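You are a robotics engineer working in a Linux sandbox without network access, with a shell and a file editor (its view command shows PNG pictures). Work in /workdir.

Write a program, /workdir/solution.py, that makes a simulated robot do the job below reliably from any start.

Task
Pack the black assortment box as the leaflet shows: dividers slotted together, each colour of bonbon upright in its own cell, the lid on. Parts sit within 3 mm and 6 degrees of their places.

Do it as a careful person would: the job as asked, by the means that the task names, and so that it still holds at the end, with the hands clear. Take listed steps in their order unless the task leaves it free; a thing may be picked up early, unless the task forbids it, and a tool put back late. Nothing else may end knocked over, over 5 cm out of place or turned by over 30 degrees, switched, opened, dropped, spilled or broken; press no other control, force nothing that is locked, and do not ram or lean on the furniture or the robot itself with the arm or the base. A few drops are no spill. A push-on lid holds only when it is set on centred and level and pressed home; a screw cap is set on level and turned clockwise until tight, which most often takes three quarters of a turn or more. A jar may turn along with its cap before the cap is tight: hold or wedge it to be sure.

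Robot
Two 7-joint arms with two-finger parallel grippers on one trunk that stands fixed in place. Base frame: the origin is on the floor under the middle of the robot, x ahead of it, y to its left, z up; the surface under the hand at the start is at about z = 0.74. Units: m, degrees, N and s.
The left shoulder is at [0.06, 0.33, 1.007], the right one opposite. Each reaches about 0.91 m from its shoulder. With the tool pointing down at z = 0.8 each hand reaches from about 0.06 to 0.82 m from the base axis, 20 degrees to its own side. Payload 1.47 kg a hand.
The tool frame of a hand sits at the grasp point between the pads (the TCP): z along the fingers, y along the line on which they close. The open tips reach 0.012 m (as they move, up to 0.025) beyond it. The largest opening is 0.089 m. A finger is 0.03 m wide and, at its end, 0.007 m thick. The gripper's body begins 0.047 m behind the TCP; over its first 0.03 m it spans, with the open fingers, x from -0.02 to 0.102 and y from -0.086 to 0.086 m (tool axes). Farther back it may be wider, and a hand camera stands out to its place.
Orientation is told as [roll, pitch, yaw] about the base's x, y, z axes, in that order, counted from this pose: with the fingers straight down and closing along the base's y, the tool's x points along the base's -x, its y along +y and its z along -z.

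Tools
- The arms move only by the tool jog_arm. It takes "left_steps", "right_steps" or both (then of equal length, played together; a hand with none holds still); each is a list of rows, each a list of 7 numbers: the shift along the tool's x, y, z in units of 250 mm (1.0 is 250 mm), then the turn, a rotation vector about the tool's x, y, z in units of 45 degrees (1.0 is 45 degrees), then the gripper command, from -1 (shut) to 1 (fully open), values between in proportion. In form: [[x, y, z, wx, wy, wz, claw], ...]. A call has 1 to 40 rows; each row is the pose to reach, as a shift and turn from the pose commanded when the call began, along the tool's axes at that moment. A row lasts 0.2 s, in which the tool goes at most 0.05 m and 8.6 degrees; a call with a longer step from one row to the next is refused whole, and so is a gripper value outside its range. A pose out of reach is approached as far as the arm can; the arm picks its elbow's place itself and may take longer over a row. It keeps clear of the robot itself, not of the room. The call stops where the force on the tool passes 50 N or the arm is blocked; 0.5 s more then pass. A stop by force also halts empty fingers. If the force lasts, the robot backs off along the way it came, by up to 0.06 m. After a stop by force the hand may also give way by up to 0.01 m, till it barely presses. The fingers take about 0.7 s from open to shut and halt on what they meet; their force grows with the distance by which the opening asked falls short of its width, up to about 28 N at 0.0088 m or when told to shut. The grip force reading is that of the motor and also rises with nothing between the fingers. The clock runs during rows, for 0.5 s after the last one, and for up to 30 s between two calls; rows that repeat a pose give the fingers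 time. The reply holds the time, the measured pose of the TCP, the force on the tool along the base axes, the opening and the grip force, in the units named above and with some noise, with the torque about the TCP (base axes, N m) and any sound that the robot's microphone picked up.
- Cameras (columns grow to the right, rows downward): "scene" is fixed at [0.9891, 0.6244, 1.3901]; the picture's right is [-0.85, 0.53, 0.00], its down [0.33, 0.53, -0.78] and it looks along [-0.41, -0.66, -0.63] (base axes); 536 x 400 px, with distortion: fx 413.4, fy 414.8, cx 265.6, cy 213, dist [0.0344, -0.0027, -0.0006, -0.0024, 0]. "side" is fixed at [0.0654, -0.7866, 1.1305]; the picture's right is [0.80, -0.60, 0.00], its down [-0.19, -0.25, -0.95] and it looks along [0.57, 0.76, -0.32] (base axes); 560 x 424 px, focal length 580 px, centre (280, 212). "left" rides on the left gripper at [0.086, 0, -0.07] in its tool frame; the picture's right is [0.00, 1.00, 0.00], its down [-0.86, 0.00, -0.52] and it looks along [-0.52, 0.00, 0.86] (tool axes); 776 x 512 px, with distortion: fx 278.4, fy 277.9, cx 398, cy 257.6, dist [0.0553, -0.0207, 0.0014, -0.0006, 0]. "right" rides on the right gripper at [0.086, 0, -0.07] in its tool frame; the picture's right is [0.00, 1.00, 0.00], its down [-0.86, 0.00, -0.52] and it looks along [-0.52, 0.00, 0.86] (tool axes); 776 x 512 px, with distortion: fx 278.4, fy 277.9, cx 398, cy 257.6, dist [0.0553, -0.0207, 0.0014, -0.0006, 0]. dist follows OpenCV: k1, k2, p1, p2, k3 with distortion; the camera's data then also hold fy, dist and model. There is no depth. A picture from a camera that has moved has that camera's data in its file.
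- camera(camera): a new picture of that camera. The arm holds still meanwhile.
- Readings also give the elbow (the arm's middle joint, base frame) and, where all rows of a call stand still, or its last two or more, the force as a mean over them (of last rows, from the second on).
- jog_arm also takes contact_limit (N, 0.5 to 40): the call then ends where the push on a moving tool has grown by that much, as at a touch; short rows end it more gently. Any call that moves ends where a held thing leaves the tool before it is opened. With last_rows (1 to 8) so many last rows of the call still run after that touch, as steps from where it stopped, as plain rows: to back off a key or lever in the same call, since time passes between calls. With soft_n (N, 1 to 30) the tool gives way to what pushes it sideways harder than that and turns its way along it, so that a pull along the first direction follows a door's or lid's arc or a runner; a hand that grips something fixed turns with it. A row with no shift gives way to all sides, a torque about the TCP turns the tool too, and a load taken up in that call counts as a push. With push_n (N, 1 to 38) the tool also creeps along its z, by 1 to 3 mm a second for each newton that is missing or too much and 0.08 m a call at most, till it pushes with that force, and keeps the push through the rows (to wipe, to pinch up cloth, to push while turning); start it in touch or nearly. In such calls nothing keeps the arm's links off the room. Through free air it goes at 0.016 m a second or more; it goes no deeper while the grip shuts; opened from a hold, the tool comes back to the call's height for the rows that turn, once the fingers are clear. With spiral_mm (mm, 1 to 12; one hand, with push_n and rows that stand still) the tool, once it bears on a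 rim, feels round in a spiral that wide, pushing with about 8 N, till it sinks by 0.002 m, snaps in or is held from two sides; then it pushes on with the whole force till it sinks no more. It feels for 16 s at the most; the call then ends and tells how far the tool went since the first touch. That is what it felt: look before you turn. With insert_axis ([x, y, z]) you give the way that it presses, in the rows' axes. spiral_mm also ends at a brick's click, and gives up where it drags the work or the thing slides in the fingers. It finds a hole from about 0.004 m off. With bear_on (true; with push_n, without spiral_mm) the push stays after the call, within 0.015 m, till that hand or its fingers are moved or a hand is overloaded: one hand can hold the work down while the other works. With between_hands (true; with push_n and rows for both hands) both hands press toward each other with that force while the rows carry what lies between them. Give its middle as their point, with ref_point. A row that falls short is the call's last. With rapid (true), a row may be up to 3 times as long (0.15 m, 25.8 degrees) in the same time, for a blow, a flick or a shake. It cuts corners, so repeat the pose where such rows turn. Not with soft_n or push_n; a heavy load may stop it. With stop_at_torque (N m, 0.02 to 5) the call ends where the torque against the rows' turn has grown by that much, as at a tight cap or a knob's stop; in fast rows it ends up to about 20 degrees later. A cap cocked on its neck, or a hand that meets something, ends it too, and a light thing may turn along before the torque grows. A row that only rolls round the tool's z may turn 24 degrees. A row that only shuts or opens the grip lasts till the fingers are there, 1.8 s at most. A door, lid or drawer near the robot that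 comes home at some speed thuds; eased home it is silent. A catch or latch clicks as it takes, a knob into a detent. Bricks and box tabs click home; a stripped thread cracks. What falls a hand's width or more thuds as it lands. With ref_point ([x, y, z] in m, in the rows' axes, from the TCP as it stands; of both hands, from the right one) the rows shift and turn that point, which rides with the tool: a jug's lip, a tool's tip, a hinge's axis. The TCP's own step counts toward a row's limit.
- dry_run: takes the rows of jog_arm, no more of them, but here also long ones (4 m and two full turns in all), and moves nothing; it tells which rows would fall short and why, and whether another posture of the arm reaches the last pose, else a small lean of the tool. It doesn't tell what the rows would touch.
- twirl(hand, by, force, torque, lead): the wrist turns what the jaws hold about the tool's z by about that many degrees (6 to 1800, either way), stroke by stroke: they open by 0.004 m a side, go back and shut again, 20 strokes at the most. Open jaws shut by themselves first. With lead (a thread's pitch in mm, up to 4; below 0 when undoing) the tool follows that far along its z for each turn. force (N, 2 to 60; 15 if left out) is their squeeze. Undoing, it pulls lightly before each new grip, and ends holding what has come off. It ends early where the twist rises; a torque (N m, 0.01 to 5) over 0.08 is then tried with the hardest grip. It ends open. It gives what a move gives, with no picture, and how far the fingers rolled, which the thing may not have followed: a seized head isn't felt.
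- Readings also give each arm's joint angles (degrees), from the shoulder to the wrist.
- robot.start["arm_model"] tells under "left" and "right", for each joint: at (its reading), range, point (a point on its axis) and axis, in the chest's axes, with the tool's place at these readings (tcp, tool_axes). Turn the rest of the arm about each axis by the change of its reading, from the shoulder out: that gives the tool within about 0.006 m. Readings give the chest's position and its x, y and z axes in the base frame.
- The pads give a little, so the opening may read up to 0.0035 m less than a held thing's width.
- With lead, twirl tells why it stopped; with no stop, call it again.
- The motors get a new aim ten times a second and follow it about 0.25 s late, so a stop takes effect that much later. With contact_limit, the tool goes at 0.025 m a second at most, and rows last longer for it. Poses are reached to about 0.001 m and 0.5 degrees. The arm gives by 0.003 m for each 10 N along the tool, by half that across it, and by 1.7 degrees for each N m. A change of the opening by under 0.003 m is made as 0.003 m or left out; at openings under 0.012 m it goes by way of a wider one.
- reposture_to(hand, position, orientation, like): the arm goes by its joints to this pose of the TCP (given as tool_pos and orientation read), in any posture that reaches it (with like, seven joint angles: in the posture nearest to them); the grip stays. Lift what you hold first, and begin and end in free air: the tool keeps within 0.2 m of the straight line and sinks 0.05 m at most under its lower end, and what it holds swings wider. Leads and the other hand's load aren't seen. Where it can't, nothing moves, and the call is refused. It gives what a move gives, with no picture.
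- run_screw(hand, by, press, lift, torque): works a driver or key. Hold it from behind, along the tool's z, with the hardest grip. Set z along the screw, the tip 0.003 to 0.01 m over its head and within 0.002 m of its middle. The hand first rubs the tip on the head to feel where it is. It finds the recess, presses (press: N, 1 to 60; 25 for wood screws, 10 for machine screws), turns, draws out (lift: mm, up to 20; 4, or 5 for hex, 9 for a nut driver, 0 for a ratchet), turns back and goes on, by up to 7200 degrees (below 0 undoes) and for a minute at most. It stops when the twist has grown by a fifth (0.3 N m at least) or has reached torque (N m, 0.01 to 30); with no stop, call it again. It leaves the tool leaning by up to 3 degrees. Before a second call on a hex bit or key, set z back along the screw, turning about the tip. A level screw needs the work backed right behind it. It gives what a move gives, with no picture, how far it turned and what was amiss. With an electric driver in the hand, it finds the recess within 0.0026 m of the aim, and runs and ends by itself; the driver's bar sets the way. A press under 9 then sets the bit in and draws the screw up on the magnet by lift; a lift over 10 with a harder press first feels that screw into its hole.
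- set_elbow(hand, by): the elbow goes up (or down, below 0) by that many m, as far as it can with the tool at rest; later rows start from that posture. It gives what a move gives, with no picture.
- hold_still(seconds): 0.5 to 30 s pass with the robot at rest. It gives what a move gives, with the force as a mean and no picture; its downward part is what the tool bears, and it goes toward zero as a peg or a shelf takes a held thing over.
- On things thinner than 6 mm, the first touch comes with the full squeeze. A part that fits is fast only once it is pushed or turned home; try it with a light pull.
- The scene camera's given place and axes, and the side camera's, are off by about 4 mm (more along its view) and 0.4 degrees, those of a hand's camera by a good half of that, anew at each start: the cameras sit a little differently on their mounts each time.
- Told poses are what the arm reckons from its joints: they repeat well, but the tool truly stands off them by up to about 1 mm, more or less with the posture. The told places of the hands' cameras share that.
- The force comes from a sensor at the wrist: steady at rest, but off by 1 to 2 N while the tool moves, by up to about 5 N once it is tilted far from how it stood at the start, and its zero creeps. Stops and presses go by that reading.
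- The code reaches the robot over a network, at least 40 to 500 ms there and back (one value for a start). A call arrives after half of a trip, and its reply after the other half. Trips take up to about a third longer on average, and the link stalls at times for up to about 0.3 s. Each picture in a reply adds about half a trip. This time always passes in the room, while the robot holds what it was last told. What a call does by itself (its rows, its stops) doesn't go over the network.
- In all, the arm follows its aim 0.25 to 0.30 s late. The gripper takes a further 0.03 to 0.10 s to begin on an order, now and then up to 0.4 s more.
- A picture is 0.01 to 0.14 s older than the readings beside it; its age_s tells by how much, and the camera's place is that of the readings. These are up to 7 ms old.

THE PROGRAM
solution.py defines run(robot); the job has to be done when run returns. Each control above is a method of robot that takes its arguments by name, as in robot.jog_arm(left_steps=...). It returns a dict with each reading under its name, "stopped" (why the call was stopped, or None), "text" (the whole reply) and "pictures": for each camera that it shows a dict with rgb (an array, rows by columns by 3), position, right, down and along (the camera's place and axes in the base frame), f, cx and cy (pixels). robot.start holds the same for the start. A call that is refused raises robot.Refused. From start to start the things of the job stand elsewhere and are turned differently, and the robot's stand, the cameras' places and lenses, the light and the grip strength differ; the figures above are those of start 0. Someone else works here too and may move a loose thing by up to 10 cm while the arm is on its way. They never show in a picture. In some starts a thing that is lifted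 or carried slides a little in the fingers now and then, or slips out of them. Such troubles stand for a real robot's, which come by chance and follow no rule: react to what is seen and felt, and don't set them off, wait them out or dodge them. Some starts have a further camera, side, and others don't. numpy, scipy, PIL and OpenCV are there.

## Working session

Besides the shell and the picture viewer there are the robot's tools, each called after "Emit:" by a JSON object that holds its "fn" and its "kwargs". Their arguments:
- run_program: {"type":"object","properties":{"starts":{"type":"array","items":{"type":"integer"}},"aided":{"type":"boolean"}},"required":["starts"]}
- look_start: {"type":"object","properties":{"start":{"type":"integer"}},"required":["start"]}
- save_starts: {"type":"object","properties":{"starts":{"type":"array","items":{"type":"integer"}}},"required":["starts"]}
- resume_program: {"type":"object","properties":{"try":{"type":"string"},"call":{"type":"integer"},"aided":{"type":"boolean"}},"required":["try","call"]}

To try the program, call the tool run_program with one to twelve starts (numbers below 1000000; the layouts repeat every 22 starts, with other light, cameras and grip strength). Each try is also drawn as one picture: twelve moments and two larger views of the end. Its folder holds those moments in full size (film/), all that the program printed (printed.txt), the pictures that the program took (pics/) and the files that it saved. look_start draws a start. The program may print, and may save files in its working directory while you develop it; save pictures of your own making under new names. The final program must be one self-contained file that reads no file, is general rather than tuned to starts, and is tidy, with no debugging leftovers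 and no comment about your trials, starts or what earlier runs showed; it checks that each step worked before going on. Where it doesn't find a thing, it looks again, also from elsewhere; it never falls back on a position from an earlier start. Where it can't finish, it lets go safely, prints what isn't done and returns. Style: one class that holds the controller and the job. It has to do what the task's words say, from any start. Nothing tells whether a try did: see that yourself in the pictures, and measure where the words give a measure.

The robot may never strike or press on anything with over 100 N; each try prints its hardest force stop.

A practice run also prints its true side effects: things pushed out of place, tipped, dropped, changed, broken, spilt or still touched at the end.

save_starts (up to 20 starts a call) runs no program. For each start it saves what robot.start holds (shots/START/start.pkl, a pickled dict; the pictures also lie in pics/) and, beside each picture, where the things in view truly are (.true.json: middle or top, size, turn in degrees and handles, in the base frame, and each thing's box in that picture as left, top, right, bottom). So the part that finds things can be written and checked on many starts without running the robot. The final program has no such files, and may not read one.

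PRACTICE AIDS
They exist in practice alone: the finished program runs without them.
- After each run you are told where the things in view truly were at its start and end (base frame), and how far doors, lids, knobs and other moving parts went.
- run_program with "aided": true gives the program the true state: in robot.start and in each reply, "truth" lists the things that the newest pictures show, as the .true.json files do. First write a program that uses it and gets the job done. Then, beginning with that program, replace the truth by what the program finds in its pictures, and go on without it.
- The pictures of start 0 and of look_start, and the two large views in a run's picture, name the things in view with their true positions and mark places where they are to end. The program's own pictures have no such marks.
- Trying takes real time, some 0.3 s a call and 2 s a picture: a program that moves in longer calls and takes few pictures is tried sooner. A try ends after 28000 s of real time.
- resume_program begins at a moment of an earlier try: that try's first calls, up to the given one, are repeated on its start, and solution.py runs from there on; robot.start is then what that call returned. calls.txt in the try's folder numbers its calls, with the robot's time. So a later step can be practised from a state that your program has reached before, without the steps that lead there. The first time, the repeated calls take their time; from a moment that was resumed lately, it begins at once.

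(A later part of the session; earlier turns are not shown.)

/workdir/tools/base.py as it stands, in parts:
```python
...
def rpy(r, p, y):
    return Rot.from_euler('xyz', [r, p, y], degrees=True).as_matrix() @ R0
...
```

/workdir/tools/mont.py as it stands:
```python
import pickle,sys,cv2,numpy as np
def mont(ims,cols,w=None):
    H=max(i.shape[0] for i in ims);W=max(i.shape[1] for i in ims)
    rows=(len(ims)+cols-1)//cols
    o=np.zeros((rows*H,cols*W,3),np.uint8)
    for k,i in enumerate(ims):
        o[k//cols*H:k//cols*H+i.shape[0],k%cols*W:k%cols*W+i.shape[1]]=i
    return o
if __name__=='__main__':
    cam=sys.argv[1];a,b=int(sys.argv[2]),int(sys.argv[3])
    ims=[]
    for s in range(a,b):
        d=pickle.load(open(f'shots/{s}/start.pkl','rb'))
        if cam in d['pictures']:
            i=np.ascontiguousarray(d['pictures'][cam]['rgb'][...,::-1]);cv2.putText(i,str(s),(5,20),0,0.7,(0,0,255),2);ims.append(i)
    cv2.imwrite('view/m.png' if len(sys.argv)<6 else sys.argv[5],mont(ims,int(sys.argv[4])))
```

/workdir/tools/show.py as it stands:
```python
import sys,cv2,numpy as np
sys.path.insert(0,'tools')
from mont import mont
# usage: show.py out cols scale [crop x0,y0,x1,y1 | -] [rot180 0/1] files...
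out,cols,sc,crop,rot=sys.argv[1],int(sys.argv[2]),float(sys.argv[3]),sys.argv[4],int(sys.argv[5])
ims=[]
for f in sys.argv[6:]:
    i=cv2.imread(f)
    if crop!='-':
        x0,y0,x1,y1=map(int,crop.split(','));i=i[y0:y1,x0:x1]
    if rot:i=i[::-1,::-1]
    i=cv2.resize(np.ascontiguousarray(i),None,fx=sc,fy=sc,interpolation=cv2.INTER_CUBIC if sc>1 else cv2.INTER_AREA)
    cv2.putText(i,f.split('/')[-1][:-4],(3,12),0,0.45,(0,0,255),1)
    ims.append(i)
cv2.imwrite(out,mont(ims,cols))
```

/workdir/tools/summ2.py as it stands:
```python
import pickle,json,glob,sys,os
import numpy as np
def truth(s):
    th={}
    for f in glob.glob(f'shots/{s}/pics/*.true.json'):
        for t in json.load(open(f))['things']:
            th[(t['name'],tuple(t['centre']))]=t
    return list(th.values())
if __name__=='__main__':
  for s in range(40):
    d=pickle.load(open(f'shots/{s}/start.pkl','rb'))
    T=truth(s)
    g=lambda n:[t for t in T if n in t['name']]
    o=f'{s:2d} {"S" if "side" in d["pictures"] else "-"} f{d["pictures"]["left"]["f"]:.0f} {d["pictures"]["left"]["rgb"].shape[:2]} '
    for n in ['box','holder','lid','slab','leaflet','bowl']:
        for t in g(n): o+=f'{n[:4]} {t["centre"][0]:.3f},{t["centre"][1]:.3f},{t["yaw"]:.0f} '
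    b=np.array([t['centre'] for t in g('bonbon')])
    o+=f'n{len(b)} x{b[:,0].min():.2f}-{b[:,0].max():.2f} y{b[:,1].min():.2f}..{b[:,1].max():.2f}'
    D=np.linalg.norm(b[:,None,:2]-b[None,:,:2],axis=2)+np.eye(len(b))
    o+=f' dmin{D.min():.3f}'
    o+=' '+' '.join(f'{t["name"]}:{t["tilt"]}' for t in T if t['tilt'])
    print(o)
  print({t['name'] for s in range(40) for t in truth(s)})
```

View /workdir/view/a.png

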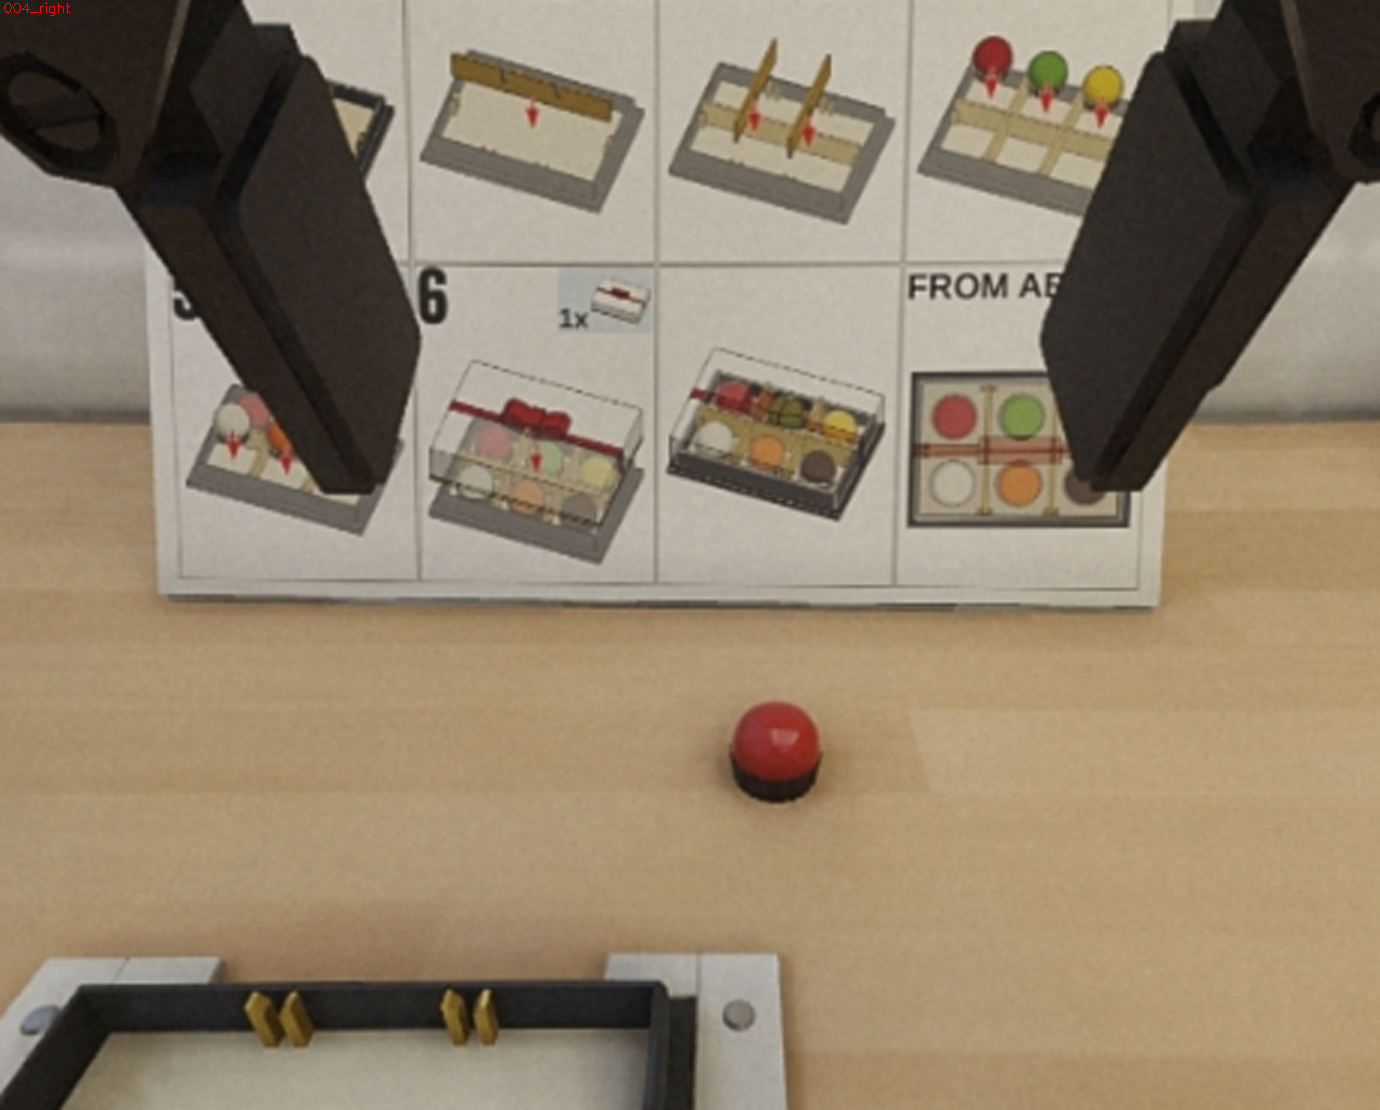

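View /workdir/view/b.png

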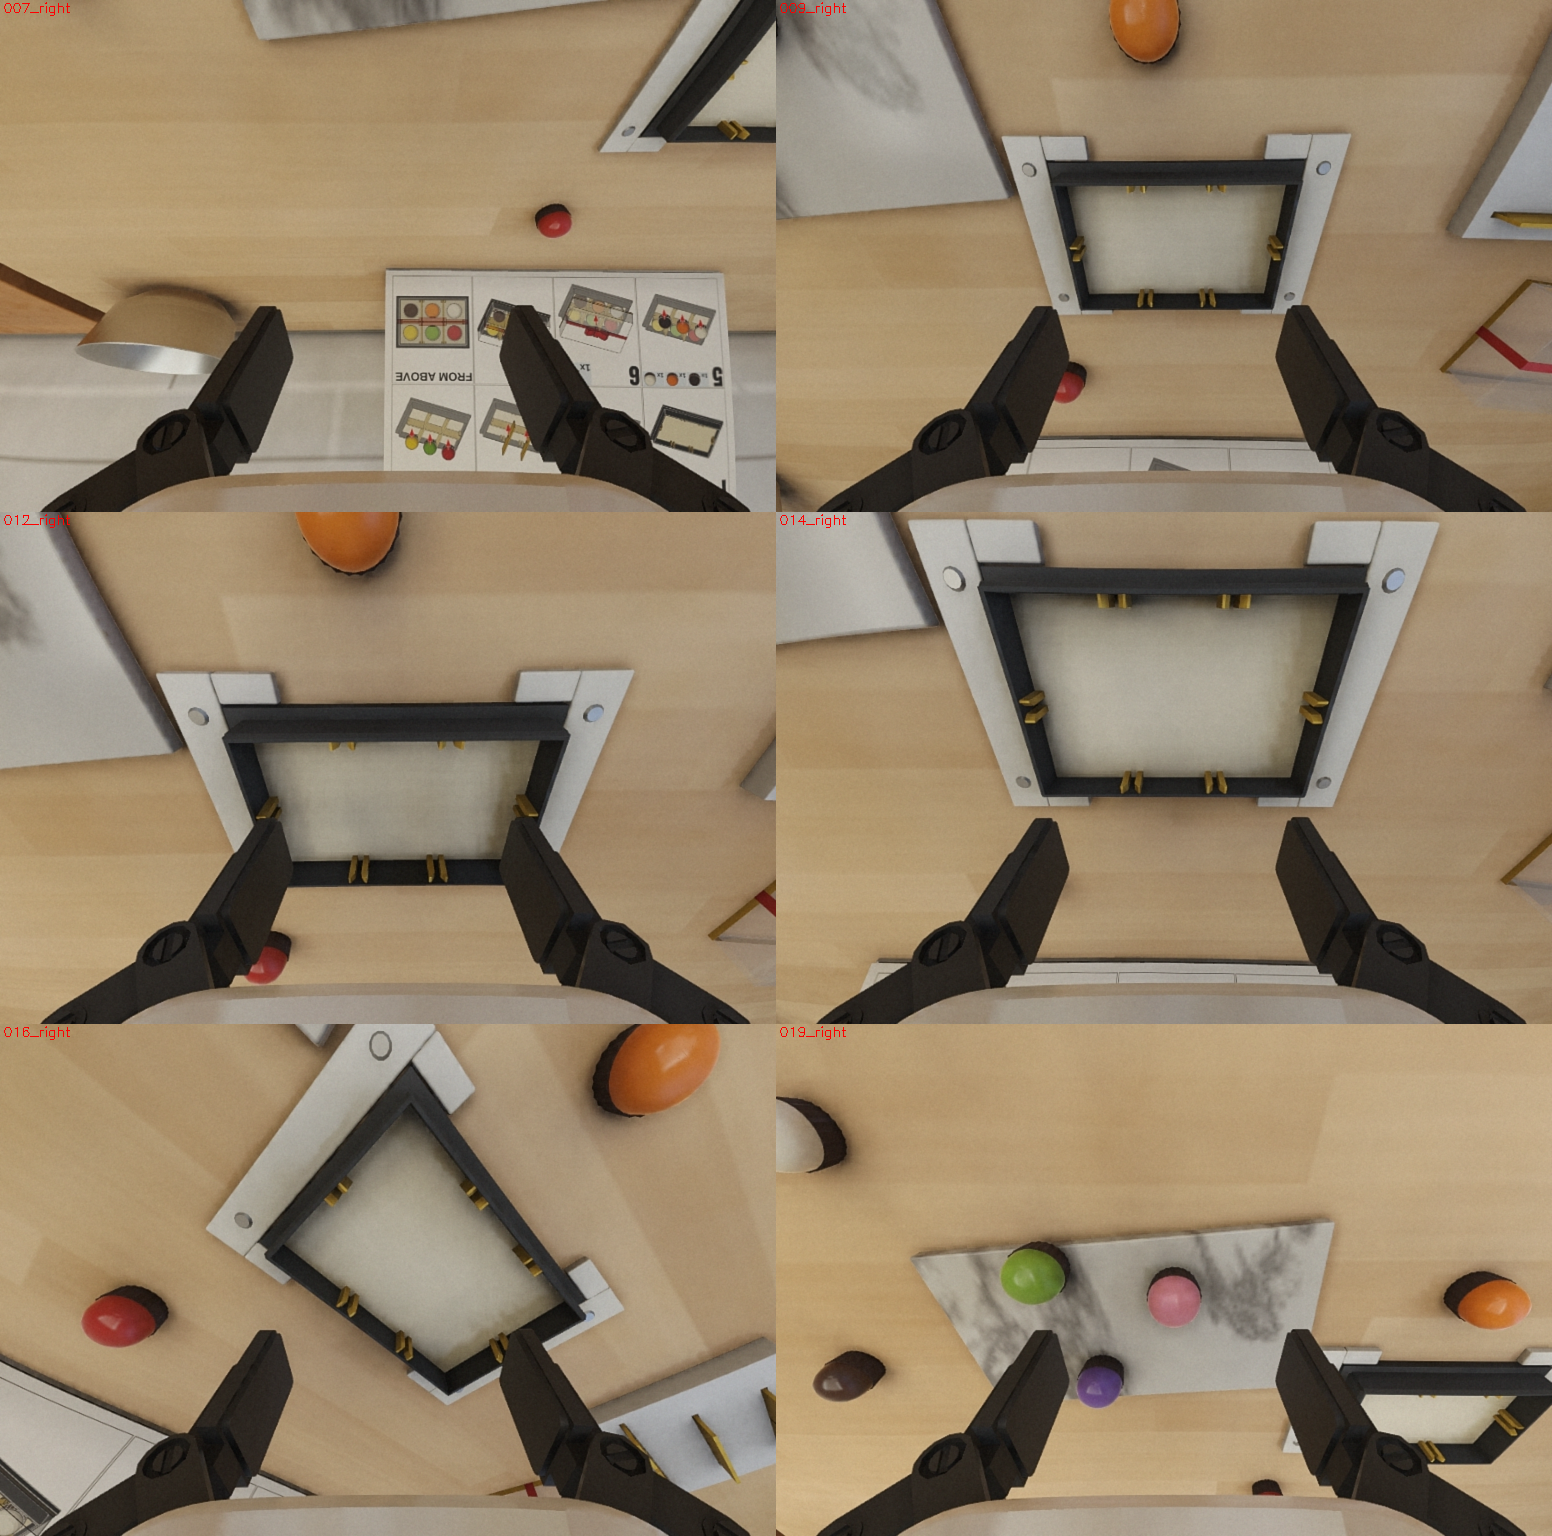

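```bash
cd /workdir; tail -5 runs/004_start0/printed.txt | cut -c1-200; P=runs/004_start0/pics; python3 tools/show.py view/b.png 2 1.4 110,0,680,400 0 $P/022_left.png $P/024_left.png $P/028_left.png $P/030_left.png; python3 tools/show.py view/a.png 1 3.4 180,30,620,310 0 $P/014_right.png
```

```text
left to [0.59 0.2  0.8 ] -> [0.5909, 0.1994, 0.8005] [0.0, 0.1, -0.1] F [-0.1, -0.1, 0.5] T [0.01, -0.03, 0.0] gap 0.0887 0.0 stop None t 21.8 []
left to [0.59 0.2  0.8 ] -> [0.591, 0.2021, 0.8] [0.0, -0.2, -52.3] F [0.3, 0.2, -0.3] T [-0.03, 0.05, -0.01] gap 0.0887 0.0 stop None t 24.6 []
left to [0.7  0.26 0.88] -> [0.6981, 0.2582, 0.8796] [0.0, 0.2, 0.1] F [0.0, 0.2, -0.1] T [-0.03, -0.01, 0.0] gap 0.0887 0.1 stop None t 27.2 []
left to [0.73  0.262 0.83 ] -> [0.7314, 0.2626, 0.8304] [0.2, -0.2, -10.0] F [0.2, 0.0, 0.0] T [0.01, 0.02, 0.01] gap 0.0887 0.1 stop None t 28.4 []
left to [0.745 0.262 0.83 ] -> [0.7333, 0.2622, 0.8309] [0.1, -0.3, -28.4] F [0.1, 0.2, 0.0] T [-0.02, 0.01, 0.0] gap 0.0887 0.1 stop None t 30.1 []
```

View /workdir/view/b.png

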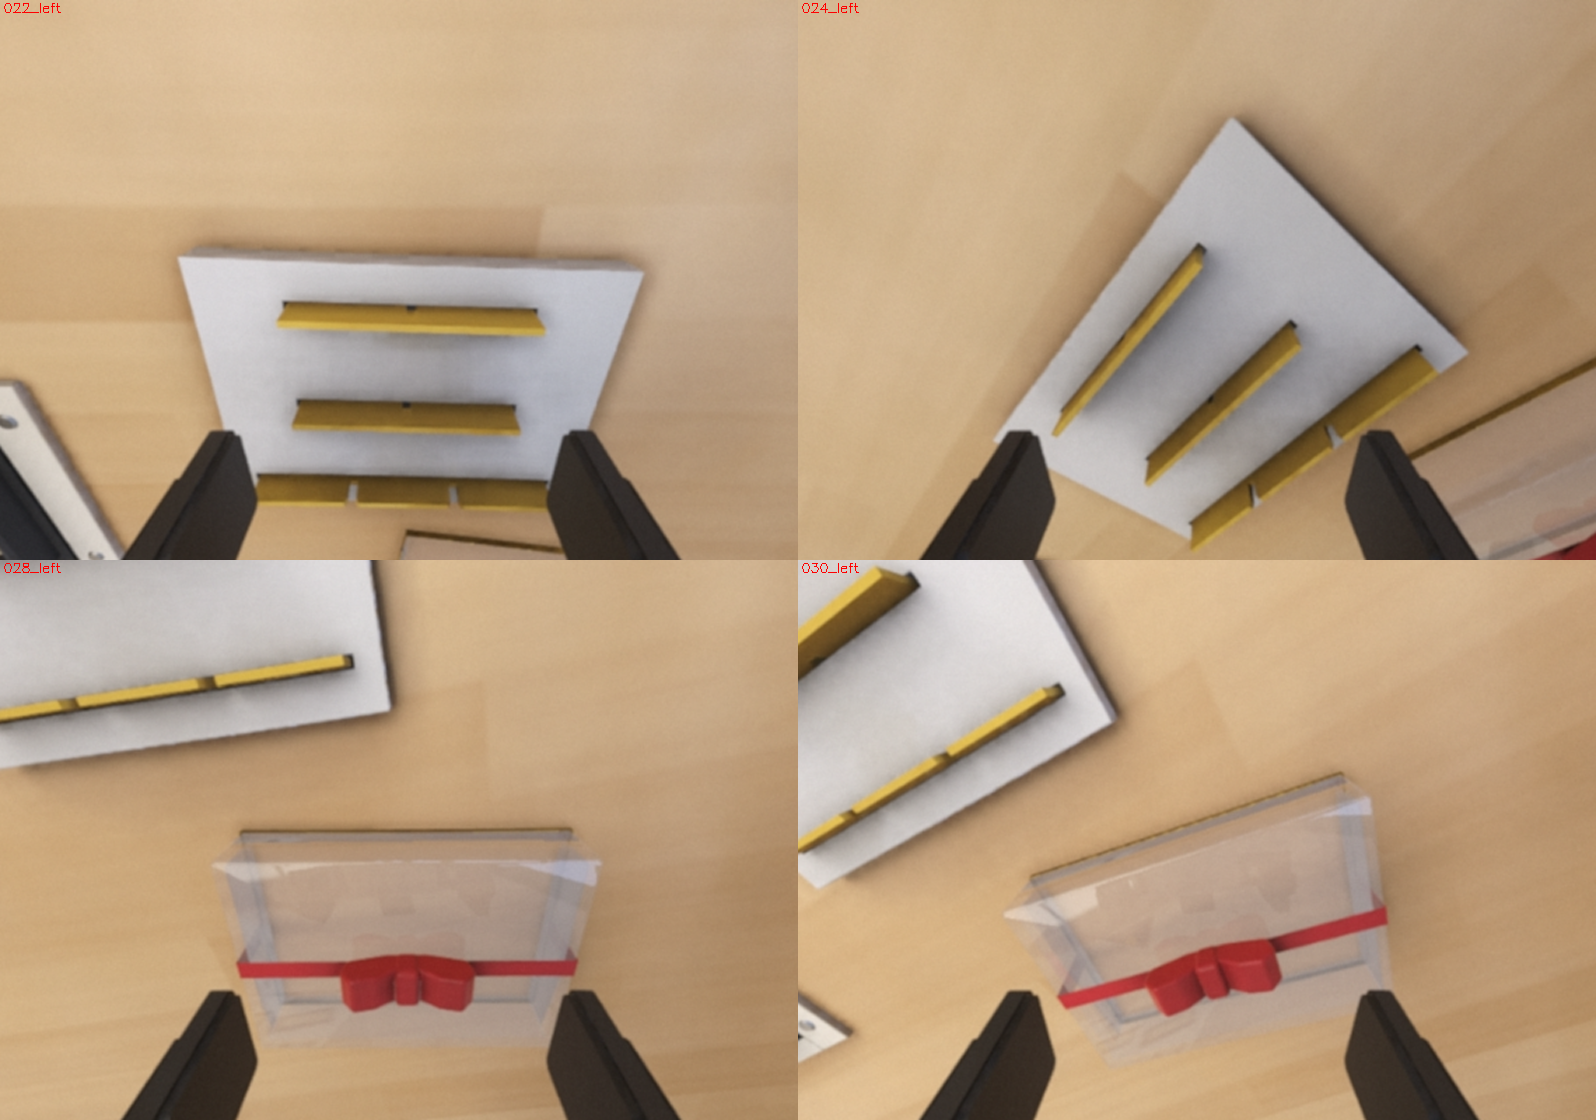

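View /workdir/view/a.png

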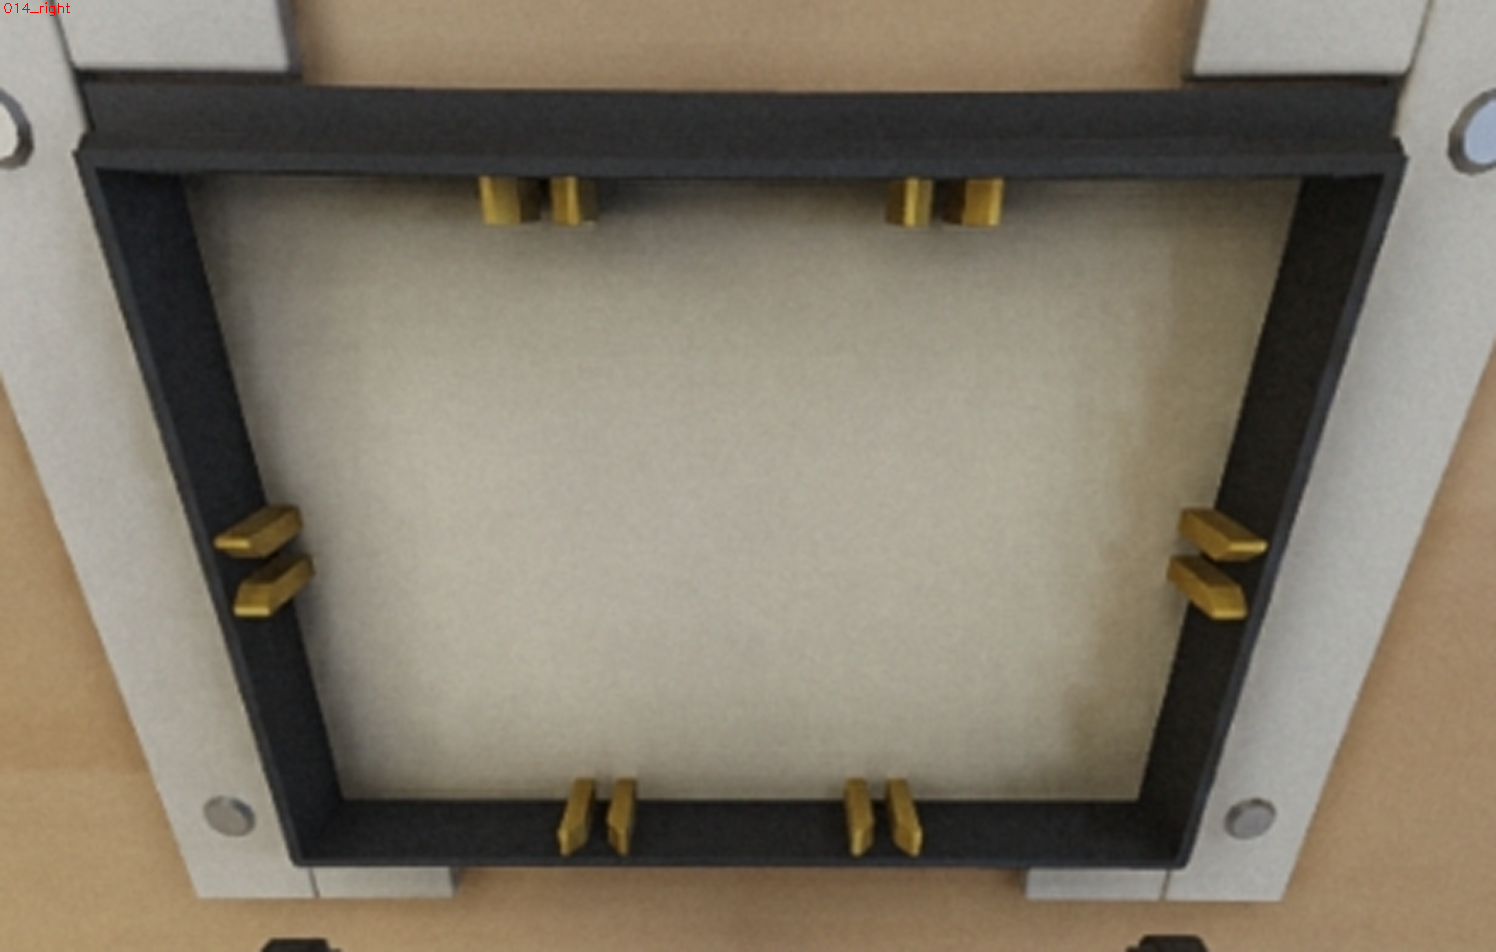

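```bash
cd /workdir; cat > tools/chk.py <<'E'
import pickle,numpy as np,sys
sys.path.insert(0,'tools')
from base import rpy
from summ2 import truth
np.set_printoptions(precision=4,suppress=True,linewidth=200)
for s in list(range(0,40,5)):
    d=pickle.load(open(f'shots/{s}/start.pkl','rb'))
    for h in ('left','right'):
        p=d['pictures'][h];R=rpy(*d[h+'_orientation']);t=np.array(d[h+'_tool_pos'])
        print(s,h,R.T@(p['position']-t),R.T@p['along'],R.T@p['right'],p['f'],p['fy'],p['cx'],p['cy'],p['dist'][:2],d['chest position'],d[h+'_joint angles'][6])
m=d['arm_model']['left'];P=np.array(m['point']);print(np.linalg.norm(np.diff(np.vstack([P,m['tcp']]),axis=0),axis=1))
for s in range(22):
    T=truth(s);o=f'{s}: '
    for t in T:
        c=np.array(t['centre'][:2]);r=min(np.linalg.norm(c-[.06,.33]),np.linalg.norm(c-[.06,-.33]))
        if r>0.70: o+=f'{t["name"].split()[0]} {r:.3f}  '
    print(o)
E
python3 tools/chk.py
```

```text
0 left [ 0.0857 -0.0017 -0.071 ] [-0.518  -0.0004  0.8554] [-0.0015  1.     -0.0005] 278.4 277.9 398.0 257.6 [ 0.0553 -0.0207] [-0.0001, -0.0001, 1.0071] -148.3
0 right [ 0.0839 -0.0008 -0.0705] [-0.5172 -0.0013  0.8559] [-0.0017  1.      0.0005] 278.4 277.9 398.0 257.6 [ 0.0553 -0.0207] [-0.0001, -0.0001, 1.0071] -138.7
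5 left [ 0.0859 -0.0012 -0.071 ] [-0.518  -0.0008  0.8554] [-0.0004  1.      0.0008] 278.4 277.9 398.0 257.6 [ 0.0553 -0.0207] [-0.0001, -0.0, 1.0071] -134.5
5 right [ 0.084  -0.0003 -0.0703] [-0.5182 -0.0002  0.8552] [-0.0001  1.      0.0002] 278.4 277.9 398.0 257.6 [ 0.0553 -0.0207] [-0.0001, -0.0, 1.0071] -140.7
10 left [ 0.086  -0.0015 -0.0714] [-0.5177 -0.0012  0.8557] [-0.0006  1.      0.001 ] 278.4 277.9 398.0 257.6 [ 0.0553 -0.0207] [0.0, -0.0002, 1.007] -139.8
10 right [ 0.0839 -0.0002 -0.0706] [-0.5171 -0.0012  0.856 ] [-0.0001  1.      0.0014] 278.4 277.9 398.0 257.6 [ 0.0553 -0.0207] [0.0, -0.0002, 1.007] -152.4
15 left [ 0.0859 -0.0017 -0.0715] [-0.5173  0.0008  0.8558] [ 0.0001  1.     -0.0008] 278.4 277.9 398.0 257.6 [ 0.0553 -0.0207] [0.0, 0.0001, 1.007] -154.3
15 right [ 0.0839 -0.0002 -0.0704] [-0.5172  0.0022  0.8558] [ 0.0015  1.     -0.0017] 278.4 277.9 398.0 257.6 [ 0.0553 -0.0207] [0.0, 0.0001, 1.007] -139.5
20 left [ 0.086  -0.0013 -0.0713] [-0.5169 -0.0011  0.856 ] [0.0006 1.     0.0017] 278.4 277.9 398.0 257.6 [ 0.0553 -0.0207] [-0.0, 0.0, 1.007] -153.5
20 right [ 0.0839 -0.0007 -0.0703] [-0.5172  0.0002  0.8559] [0.0016 1.     0.0009] 278.4 277.9 398.0 257.6 [ 0.0553 -0.0207] [-0.0, 0.0, 1.007] -141.4
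25 left [ 0.0858 -0.0015 -0.0713] [-0.5176  0.0005  0.8557] [0.0014 1.     0.0003] 278.4 277.9 398.0 257.6 [ 0.0553 -0.0207] [0.0001, 0.0001, 1.0069] -154.6
25 right [ 0.0841 -0.0004 -0.0705] [-0.5175  0.0002  0.8557] [0.0011 1.     0.0003] 278.4 277.9 398.0 257.6 [ 0.0553 -0.0207] [0.0001, 0.0001, 1.0069] -150.5
30 left [ 0.0858 -0.0014 -0.0709] [-0.5166  0.      0.8562] [0.0006 1.     0.0003] 278.4 277.9 398.0 257.6 [ 0.0553 -0.0207] [-0.0002, -0.0001, 1.0069] 157.2
30 right [ 0.0842 -0.0004 -0.0705] [-0.5165  0.0011  0.8562] [ 0.0009  1.     -0.0006] 278.4 277.9 398.0 257.6 [ 0.0553 -0.0207] [-0.0002, -0.0001, 1.0069] -140.6
35 left [ 0.0857 -0.0016 -0.071 ] [-0.5168  0.0007  0.8562] [ 0.0002  1.     -0.0008] 278.4 277.9 398.0 257.6 [ 0.0553 -0.0207] [0.0001, 0.0001, 1.0069] -152.5
35 right [ 0.084  -0.0005 -0.0707] [-0.5164  0.0006  0.8564] [-0.0004  1.     -0.0009] 278.4 277.9 398.0 257.6 [ 0.0553 -0.0207] [0.0001, 0.0001, 1.0069] -150.5
[0.     0.293  0.0525 0.3511 0.     0.1233 0.1498]
0: cherry 0.752  
1: apricot 0.723  coconut 0.751  clear 0.776  
2: coconut 0.752  clear 0.762  
3: lemon 0.758  clear 0.746  
4: lemon 0.718  clear 0.721  
5: espresso 0.716  coconut 0.737  
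6: espresso 0.730  clear 0.784  
7: lemon 0.740  clear 0.766  
8: clear 0.731  
9: 
10: leaflet 0.806  
11: clear 0.811  
12: apricot 0.751  clear 0.746  leaflet 0.897  
13: lime 0.705  clear 0.767  
14: clear 0.742  
15: coconut 0.707  clear 0.820  
16: apricot 0.768  
17: espresso 0.723  clear 0.824  
18: clear 0.778  
19: clear 0.796  
20: clear 0.722  leaflet 0.782  
21: lemon 0.739  clear 0.763  
```

```bash
cd /workdir; cat > tools/base.py <<'E'
import numpy as np, cv2, pickle
from scipy.spatial.transform import Rotation as Rot
np.set_printoptions(precision=4, suppress=True, linewidth=200)
R0 = np.diag([-1.0, 1.0, -1.0])
def rpy(r, p, y):
    return Rot.from_euler('xyz', [r, p, y], degrees=True).as_matrix() @ R0
def G(gap): return float(np.clip(gap/0.0887*2-1,-1,1))
class Dev:
    def __init__(s, robot):
        s.r = robot; s.s = dict(robot.start); s.g = {'left': 1.0, 'right': 1.0}; s.n = 0
        for h in s.g: s.g[h]=-1.0 if s.s[h+'_grasp_force']>15 else G(s.s[h+'_finger_gap'])
        s.cmd={h:s.pose(h) for h in s.g}
    def pose(s, h):
        return np.array(s.s[h + '_tool_pos']), rpy(*s.s[h + '_orientation'])
    def rows(s, h, p, R, g, step=0.04, astep=8):
        p0, Rc = s.cmd[h]
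        d = Rc.T @ (np.array(p) - p0); w = Rot.from_matrix(Rc.T @ R).as_rotvec(degrees=True)
        n = int(max(1, np.ceil(np.linalg.norm(d) / step), np.ceil(np.linalg.norm(w) / astep)))
        return [list(np.r_[d * k / n / .25, w * k / n / 45, g]) for k in range(1, n + 1)]
    def rep(s,h,o,tag):
        p,R=s.pose(h);pc,Rc=s.cmd[h]
        print(h[0], tag, o[h + '_tool_pos'], o[h + '_orientation'],'err',np.round((p-pc)*1e3,1),np.round(Rot.from_matrix(R@Rc.T).as_rotvec(degrees=True),1), 'F', o[h + '_wrist_force'], 'T', o[h+'_ft_torque'], 'gap', o[h + '_finger_gap'], o[h + '_grasp_force'], 'q7',o[h+'_joint angles'][6], o['stopped'] or '', 't', o['t'], [l for l in o['text'].split('\n') if not l.startswith(('left','right','t:','chest'))] or '')
    def move(s, h, p=None, R=None, g=None, step=0.04, hold=0, **kw):
        p0, Rc = s.cmd[h]
        p = p0 if p is None else np.array(p,float); R = Rc if R is None else R
        if g is not None: s.g[h] = g
        rows = s.rows(h, p, R, s.g[h], step)
        rows += [rows[-1]] * hold
        o = s.r.jog_arm(**{h + '_steps': [[float(v) for v in r] for r in rows]}, **kw)
        s.s.update(o); s.cmd[h]=(p,R)
        s.rep(h,o,'move')
        if o['stopped']: s.cmd[h]=s.pose(h)
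        return o
    def rel(s,h,d,**kw): return s.move(h,s.cmd[h][0]+d,**kw)
    def fine(s,h,p,R,n=2):
        for _ in range(n):
            s.cmd[h]=s.pose(h); s.move(h,p,R,hold=2)
    def grip(s, h, g):
        s.g[h] = g
        o = s.r.jog_arm(**{h + '_steps': [[0,0,0,0,0,0,float(g)]]}); s.s.update(o); s.rep(h,o,'grip %.4f'%((g+1)/2*.0887))
        return o
    def still(s,h,t=0.5):
        o=s.r.hold_still(seconds=t); s.s.update(o); s.rep(h,o,'still'); return o
    def pic(s, c, name=None):
        o = s.r.camera(camera=c); p = o['pictures'][c]
        s.s.update({k:v for k,v in o.items() if k!='pictures'})
        s.n += 1
        pickle.dump({'pic': p, 'state': {k: v for k, v in s.s.items() if k not in ('pictures',)}, 'truth': o.get('truth')}, open(f'{s.n:02d}_{name or c}.pkl', 'wb'))
        cv2.imwrite(f'{s.n:02d}_{name or c}.png',p['rgb'][...,::-1])
        return o
    def tr(s,o,name):
        for t in o['truth']['things'] if isinstance(o['truth'],dict) else o['truth']:
            if name in t['name']: print('   TRUE',t['name'],t['centre'],t['yaw'],t['tilt'],t['foot_top_z'])
E
cp tools/base.py solution.py; cat >> solution.py <<'E'
def run(robot):
    d = Dev(robot); h='left'
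    o=d.pic('left'); print(o.keys())
    d.move(h,[0.45,0.25,0.80],rpy(0,0,0)); d.still(h); d.still(h)
    for v in ([.0005,0,0],[.0005,0,0],[0,.0003,0],[0,.0003,0],[-.0005,0,0],[0,0,.0005]):
        d.rel(h,np.array(v))
    for gap in (0.0887,0.06,0.04,0.028,0.016,0.0):
        d.move(h,[0.45,0.25,0.775],rpy(0,0,0)); d.grip(h,G(gap)); d.pic(h,'gap')
        d.move(h,[0.45,0.25,0.745],step=0.001,contact_limit=2)
        d.still(h)
    d.move(h,[0.45,0.25,0.85]); d.grip(h,G(0.02))
    R=rpy(0,0,88)
    d.move(h,[0.636,0.201,0.81],R,hold=2); d.still(h)
    d.move('right',[0.50,0.0,0.85],rpy(0,0,0))
    d.pic(h,'above'); d.pic('side'); d.pic('scene')
E
```

```text
(no output)
```

Emit:
{"fn": "run_program", "kwargs": {"starts": [0], "aided": true}}

```text
start 0: the program ran to its end; ended at 68 s after 48 calls; force stops 0; side effects: none; picture: runs/005_start0/film.png
truly, at the start (base frame, m): long divider middle [0.636, 0.201, 0.755], turned -92.0 degrees; short divider middle [0.556, 0.203, 0.755], turned -92.0 degrees; short divider middle [0.596, 0.202, 0.755], turned -92.0 degrees; lemon bonbon middle [0.432, 0.042, 0.753], turned 23.0 degrees; espresso bonbon middle [0.606, -0.443, 0.753], turned -84.0 degrees; cherry bonbon middle [0.786, -0.134, 0.753], turned -52.0 degrees; apricot bonbon middle [0.546, -0.053, 0.753], turned -141.0 degrees; coconut bonbon middle [0.462, -0.385, 0.753], turned -57.0 degrees; lime bonbon middle [0.523, -0.296, 0.761], turned -30.0 degrees; clear gift lid middle [0.745, 0.262, 0.766], turned -100.0 degrees; rose bonbon middle [0.538, -0.226, 0.761], turned -85.0 degrees; marble slab middle [0.572, -0.251, 0.744], turned -85.0 degrees; blueberry bonbon middle [0.605, -0.275, 0.761], turned -85.0 degrees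; divider holder middle [0.596, 0.202, 0.746], turned -92.0 degrees; assortment box middle [0.653, -0.04, 0.751], turned -90.0 degrees
truly, at the end (base frame, m): long divider middle [0.636, 0.201, 0.755], turned -92.0 degrees; short divider middle [0.556, 0.203, 0.755], turned -92.0 degrees; short divider middle [0.596, 0.202, 0.755], turned -92.0 degrees; lemon bonbon middle [0.432, 0.042, 0.753], turned 23.0 degrees; espresso bonbon middle [0.606, -0.443, 0.753], turned -84.0 degrees; cherry bonbon middle [0.786, -0.134, 0.753], turned -52.0 degrees; apricot bonbon middle [0.546, -0.053, 0.753], turned -141.0 degrees; coconut bonbon middle [0.462, -0.385, 0.753], turned -57.0 degrees; lime bonbon middle [0.523, -0.296, 0.761], turned -30.0 degrees; clear gift lid middle [0.745, 0.262, 0.766], turned -100.0 degrees; divider holder middle [0.596, 0.202, 0.746], turned -92.0 degrees; assortment box middle [0.653, -0.04, 0.751], turned -90.0 degrees; rose bonbon middle [0.538, -0.226, 0.761], turned -85.0 degrees; marble slab middle [0.572, -0.251, 0.744], turned -85.0 degrees; blueberry bonbon middle [0.605, -0.275, 0.761], turned -85.0 degrees; leaflet middle [0.983, -0.089, 0.873], turned -91.0 degrees
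0.1] F [0.0, 0.2, 0.0] T [-0.03, 0.01, 0.0] gap 0.016 0.1 q7 -172.9  t 44.7 
l move [0.4505, 0.2496, 0.7651] [0.2, 0.2, -0.1] err [ 0.5 -0.4 20.1] [ 0.2  0.2 -0.1] F [0.0, 0.2, 0.1] T [-0.04, 0.0, -0.01] gap 0.016 0.1 q7 -174.0 stopped in row 13 (left hand): the force on the tool changed by as much as was asked; the commanded pose now lies on the row's line, as far along as the tool got t 48.4 ["stopped in row 13 (left hand): the force on the tool changed by as much as was asked; the commanded pose now lies on the row's line, as far along as the tool got"]
l still [0.4507, 0.2495, 0.7651] [0.2, 0.1, -0.1] err [ 0.2 -0.1  0. ] [-0.  -0.1  0. ] F [-0.1, 0.3, 0.3] T [-0.05, 0.0, 0.0] gap 0.016 0.1 q7 -174.0  t 49.6 
l move [0.4493, 0.2506, 0.7748] [-0.1, -0.3, -0.1] err [-0.7  0.6 -0.2] [-0.1 -0.3 -0.1] F [0.0, 0.2, 0.0] T [-0.03, 0.01, -0.01] gap 0.016 0.1 q7 -173.3  t 50.6 
l grip 0.0000 [0.4496, 0.2507, 0.775] [-0.1, -0.3, -0.1] err [-0.4  0.7  0. ] [-0.1 -0.3 -0.1] F [0.0, 0.1, 0.0] T [-0.02, 0.01, -0.01] gap 0.0 22.4 q7 -173.3  t 51.8 
l move [0.4496, 0.2502, 0.7642] [-0.1, -0.3, -0.1] err [-0.4  0.2 19.2] [-0.1 -0.3 -0.1] F [0.1, 0.3, 0.2] T [-0.03, 0.02, -0.01] gap 0.0 22.4 q7 -174.4 stopped in row 13 (left hand): the force on the tool changed by as much as was asked; the commanded pose now lies on the row's line, as far along as the tool got t 55.6 ["stopped in row 13 (left hand): the force on the tool changed by as much as was asked; the commanded pose now lies on the row's line, as far along as the tool got"]
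l still [0.4497, 0.2502, 0.7642] [-0.1, -0.3, -0.1] err [0.1 0.  0. ] [0. 0. 0.] F [0.0, 0.1, 0.2] T [-0.02, 0.0, 0.0] gap 0.0 22.9 q7 -174.4  t 56.9 
l move [0.4493, 0.2503, 0.8496] [-0.1, -0.4, -0.1] err [-0.7  0.3 -0.4] [-0.  -0.1  0. ] F [0.1, 0.0, -0.1] T [-0.02, 0.01, 0.0] gap 0.0 22.3 q7 -167.1  t 58.3 
l grip 0.0200 [0.4495, 0.2502, 0.8496] [-0.1, -0.3, -0.1] err [-0.5  0.2 -0.4] [0. 0. 0.] F [0.1, 0.2, 0.0] T [-0.03, 0.02, -0.01] gap 0.0199 0.1 q7 -167.2  t 59.7 
l move [0.6364, 0.2011, 0.8093] [0.3, 0.1, 87.9] err [ 0.4  0.1 -0.7] [-0.1  0.3 -0.1] F [0.1, 0.2, 0.1] T [-0.02, 0.02, -0.01] gap 0.0199 0.1 q7 -91.2  t 63.2 
l still [0.6364, 0.2011, 0.8094] [0.3, 0.1, 87.9] err [ 0.4  0.1 -0.6] [-0.1  0.3 -0.1] F [0.0, 0.1, 0.1] T [-0.02, 0.01, 0.0] gap 0.0199 0.1 q7 -91.3  t 64.5 
r move [0.4995, -0.001, 0.8495] [-0.1, 0.1, 0.0] err [-0.5 -1.  -0.5] [-0.1  0.1  0. ] F [-0.3, 0.1, 0.6] T [0.0, -0.06, 0.0] gap 0.0887 0.0 q7 -163.0  t 66.8
```

```bash
cd /workdir; head -26 runs/005_start0/printed.txt | cut -c1-175; ls runs/005_start0 | tr '\n' ' '; R=runs/005_start0; python3 tools/show.py view/b.png 2 1 - 0 $R/04_gap.png $R/05_gap.png $R/07_gap.png $R/08_above.png $R/09_side.png $R/10_scene.png
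```

```text
dict_keys(['stopped', 'text', 'taken', 'truth', 'pictures'])
l move [0.4506, 0.2508, 0.7998] [0.0, 0.1, -0.1] err [ 0.6  0.8 -0.2] [ 0.   0.1 -0.1] F [0.3, 0.0, 0.1] T [0.01, 0.03, 0.0] gap 0.0887 0.1 q7 -173.3  t 2.5 
l still [0.4504, 0.2505, 0.7994] [0.0, 0.1, -0.1] err [ 0.4  0.5 -0.6] [ 0.   0.1 -0.1] F [-0.2, 0.1, 0.1] T [-0.01, -0.03, 0.0] gap 0.0887 0.1 q7 -173.2  t 3.8 
l still [0.4503, 0.2505, 0.7994] [0.0, 0.1, -0.1] err [ 0.3  0.5 -0.6] [ 0.   0.1 -0.1] F [-0.1, 0.1, 0.1] T [-0.01, -0.02, 0.0] gap 0.0887 0.1 q7 -173.2  t 5.0 
l move [0.4503, 0.2505, 0.7994] [0.0, 0.1, -0.1] err [-0.2  0.5 -0.6] [ 0.   0.1 -0.1] F [-0.1, 0.1, 0.1] T [-0.02, -0.01, 0.0] gap 0.0887 0.1 q7 -173.2  t 6.0 
l move [0.4515, 0.2499, 0.7995] [0.0, 0.1, -0.1] err [ 0.5 -0.1 -0.5] [ 0.   0.1 -0.1] F [-0.1, 0.2, 0.2] T [-0.03, -0.02, 0.0] gap 0.0887 0.1 q7 -173.3  t 7.0 
l move [0.4514, 0.2499, 0.7995] [0.0, 0.1, -0.1] err [ 0.4 -0.4 -0.5] [ 0.   0.1 -0.1] F [-0.1, 0.2, 0.1] T [-0.03, -0.01, 0.0] gap 0.0887 0.2 q7 -173.3  t 8.0 
l move [0.4514, 0.2499, 0.7995] [0.0, 0.1, -0.1] err [ 0.4 -0.7 -0.5] [ 0.   0.1 -0.1] F [0.0, 0.2, 0.1] T [-0.03, 0.0, 0.0] gap 0.0887 0.0 q7 -173.3  t 8.9 
l move [0.4502, 0.2507, 0.7993] [0.0, 0.1, -0.1] err [-0.3  0.1 -0.7] [ 0.   0.1 -0.1] F [-0.1, 0.3, 0.2] T [-0.03, -0.01, 0.0] gap 0.0887 0.0 q7 -173.2  t 9.9 
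l move [0.4504, 0.2506, 0.8008] [0.0, 0.0, -0.1] err [-0.1 -0.   0.3] [ 0.   0.  -0.1] F [-0.1, 0.2, -0.1] T [-0.02, -0.01, 0.0] gap 0.0887 0.0 q7 -173.0  t 10.9 
l move [0.45, 0.2495, 0.7745] [0.0, 0.2, -0.1] err [ 0.  -0.5 -0.5] [ 0.   0.2 -0.1] F [-0.2, 0.0, -0.2] T [-0.01, -0.03, 0.01] gap 0.0887 0.0 q7 -175.5  t 11.9 
l grip 0.0887 [0.4501, 0.2498, 0.7748] [0.0, 0.1, -0.1] err [ 0.1 -0.2 -0.2] [ 0.   0.1 -0.1] F [0.0, 0.1, 0.0] T [-0.01, 0.0, 0.01] gap 0.0887 0.0 q7 -175.5  t 12.9 
l move [0.4505, 0.2502, 0.7519] [0.0, 0.0, -0.1] err [0.5 0.2 6.9] [ 0.   0.  -0.1] F [-0.2, 0.5, 1.0] T [-0.01, -0.01, 0.01] gap 0.0887 0.1 q7 -176.4 stopped in row 25 (left 
l still [0.4504, 0.2502, 0.752] [0.0, 0.1, -0.1] err [-0.1  0.   0.1] [ 0.   0.1 -0. ] F [-0.1, 0.0, 0.1] T [0.0, -0.01, 0.0] gap 0.0887 0.1 q7 -176.4  t 20.4 
l move [0.4494, 0.2503, 0.7747] [0.0, 0.0, -0.1] err [-0.6  0.3 -0.3] [ 0.   0.  -0.1] F [0.0, 0.2, 0.1] T [-0.03, 0.0, -0.01] gap 0.0887 0.0 q7 -173.6  t 21.4 
l grip 0.0600 [0.4497, 0.2502, 0.7748] [0.0, 0.1, -0.1] err [-0.3  0.2 -0.2] [ 0.   0.1 -0.1] F [0.1, 0.0, 0.0] T [0.0, 0.02, -0.01] gap 0.06 0.0 q7 -173.6  t 22.5 
l move [0.4498, 0.2498, 0.7608] [0.0, 0.1, -0.1] err [-0.2 -0.2 15.8] [ 0.   0.1 -0.1] F [0.1, 0.2, 0.0] T [-0.03, 0.01, 0.0] gap 0.06 0.1 q7 -175.1 stopped in row 17 (left ha
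l still [0.4498, 0.2498, 0.7608] [0.0, 0.1, -0.1] err [0. 0. 0.] [0. 0. 0.] F [0.0, 0.2, 0.0] T [-0.03, 0.01, 0.0] gap 0.06 0.1 q7 -175.1  t 28.3 
l move [0.4501, 0.25, 0.7748] [0.0, -0.1, 0.4] err [ 0.1  0.  -0.2] [ 0.  -0.1  0.4] F [0.2, 0.1, -0.2] T [-0.02, 0.02, -0.01] gap 0.06 0.0 q7 -173.0  t 29.3 
l grip 0.0400 [0.4502, 0.25, 0.7747] [0.0, -0.1, 0.5] err [ 0.2  0.  -0.3] [ 0.  -0.1  0.5] F [-0.1, 0.2, -0.1] T [-0.02, -0.02, 0.0] gap 0.0401 0.0 q7 -172.9  t 30.6 
l move [0.45, 0.2497, 0.7641] [0.0, -0.1, 0.5] err [ 0.  -0.3 19.1] [ 0.  -0.1  0.5] F [0.0, 0.1, 0.0] T [0.0, 0.0, 0.0] gap 0.0401 0.0 q7 -174.1 stopped in row 13 (left hand)
l still [0.45, 0.2496, 0.7641] [0.0, -0.1, 0.5] err [ 0.  -0.1  0. ] [0. 0. 0.] F [0.1, 0.2, 0.0] T [-0.02, 0.02, 0.0] gap 0.0401 0.0 q7 -174.1  t 35.7 
l move [0.4496, 0.2511, 0.7747] [-0.1, -0.1, 0.0] err [-0.4  1.1 -0.3] [-0.1 -0.1 -0. ] F [-0.1, 0.3, -0.1] T [-0.05, 0.0, 0.0] gap 0.0401 0.1 q7 -173.5  t 36.7 
l grip 0.0280 [0.4498, 0.251, 0.7747] [-0.1, -0.1, 0.0] err [-0.2  1.  -0.3] [-0.1 -0.1 -0. ] F [0.0, 0.1, 0.0] T [-0.02, 0.01, 0.0] gap 0.0279 0.0 q7 -173.5  t 37.9 
l move [0.4497, 0.2505, 0.7649] [-0.1, -0.1, 0.0] err [-0.3  0.5 19.9] [-0.1 -0.1 -0. ] F [0.1, 0.3, 0.3] T [-0.03, 0.01, -0.01] gap 0.0279 0.0 q7 -174.5 stopped in row 11 (le
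l still [0.4496, 0.2505, 0.7649] [-0.1, -0.1, 0.0] err [-0.1  0.   0. ] [0. 0. 0.] F [0.0, 0.3, 0.3] T [-0.04, -0.02, 0.0] gap 0.0279 0.1 q7 -174.5  t 42.5 
01_left.pkl 01_left.png 02_gap.pkl 02_gap.png 03_gap.pkl 03_gap.png 04_gap.pkl 04_gap.png 05_gap.pkl 05_gap.png 06_gap.pkl 06_gap.png 07_gap.pkl 07_gap.png 08_above.pkl 08_above.png 09_side.pkl 09_side.png 10_scene.pkl 10_scene.png calls.txt film film.png pics printed.txt solution.py 
```

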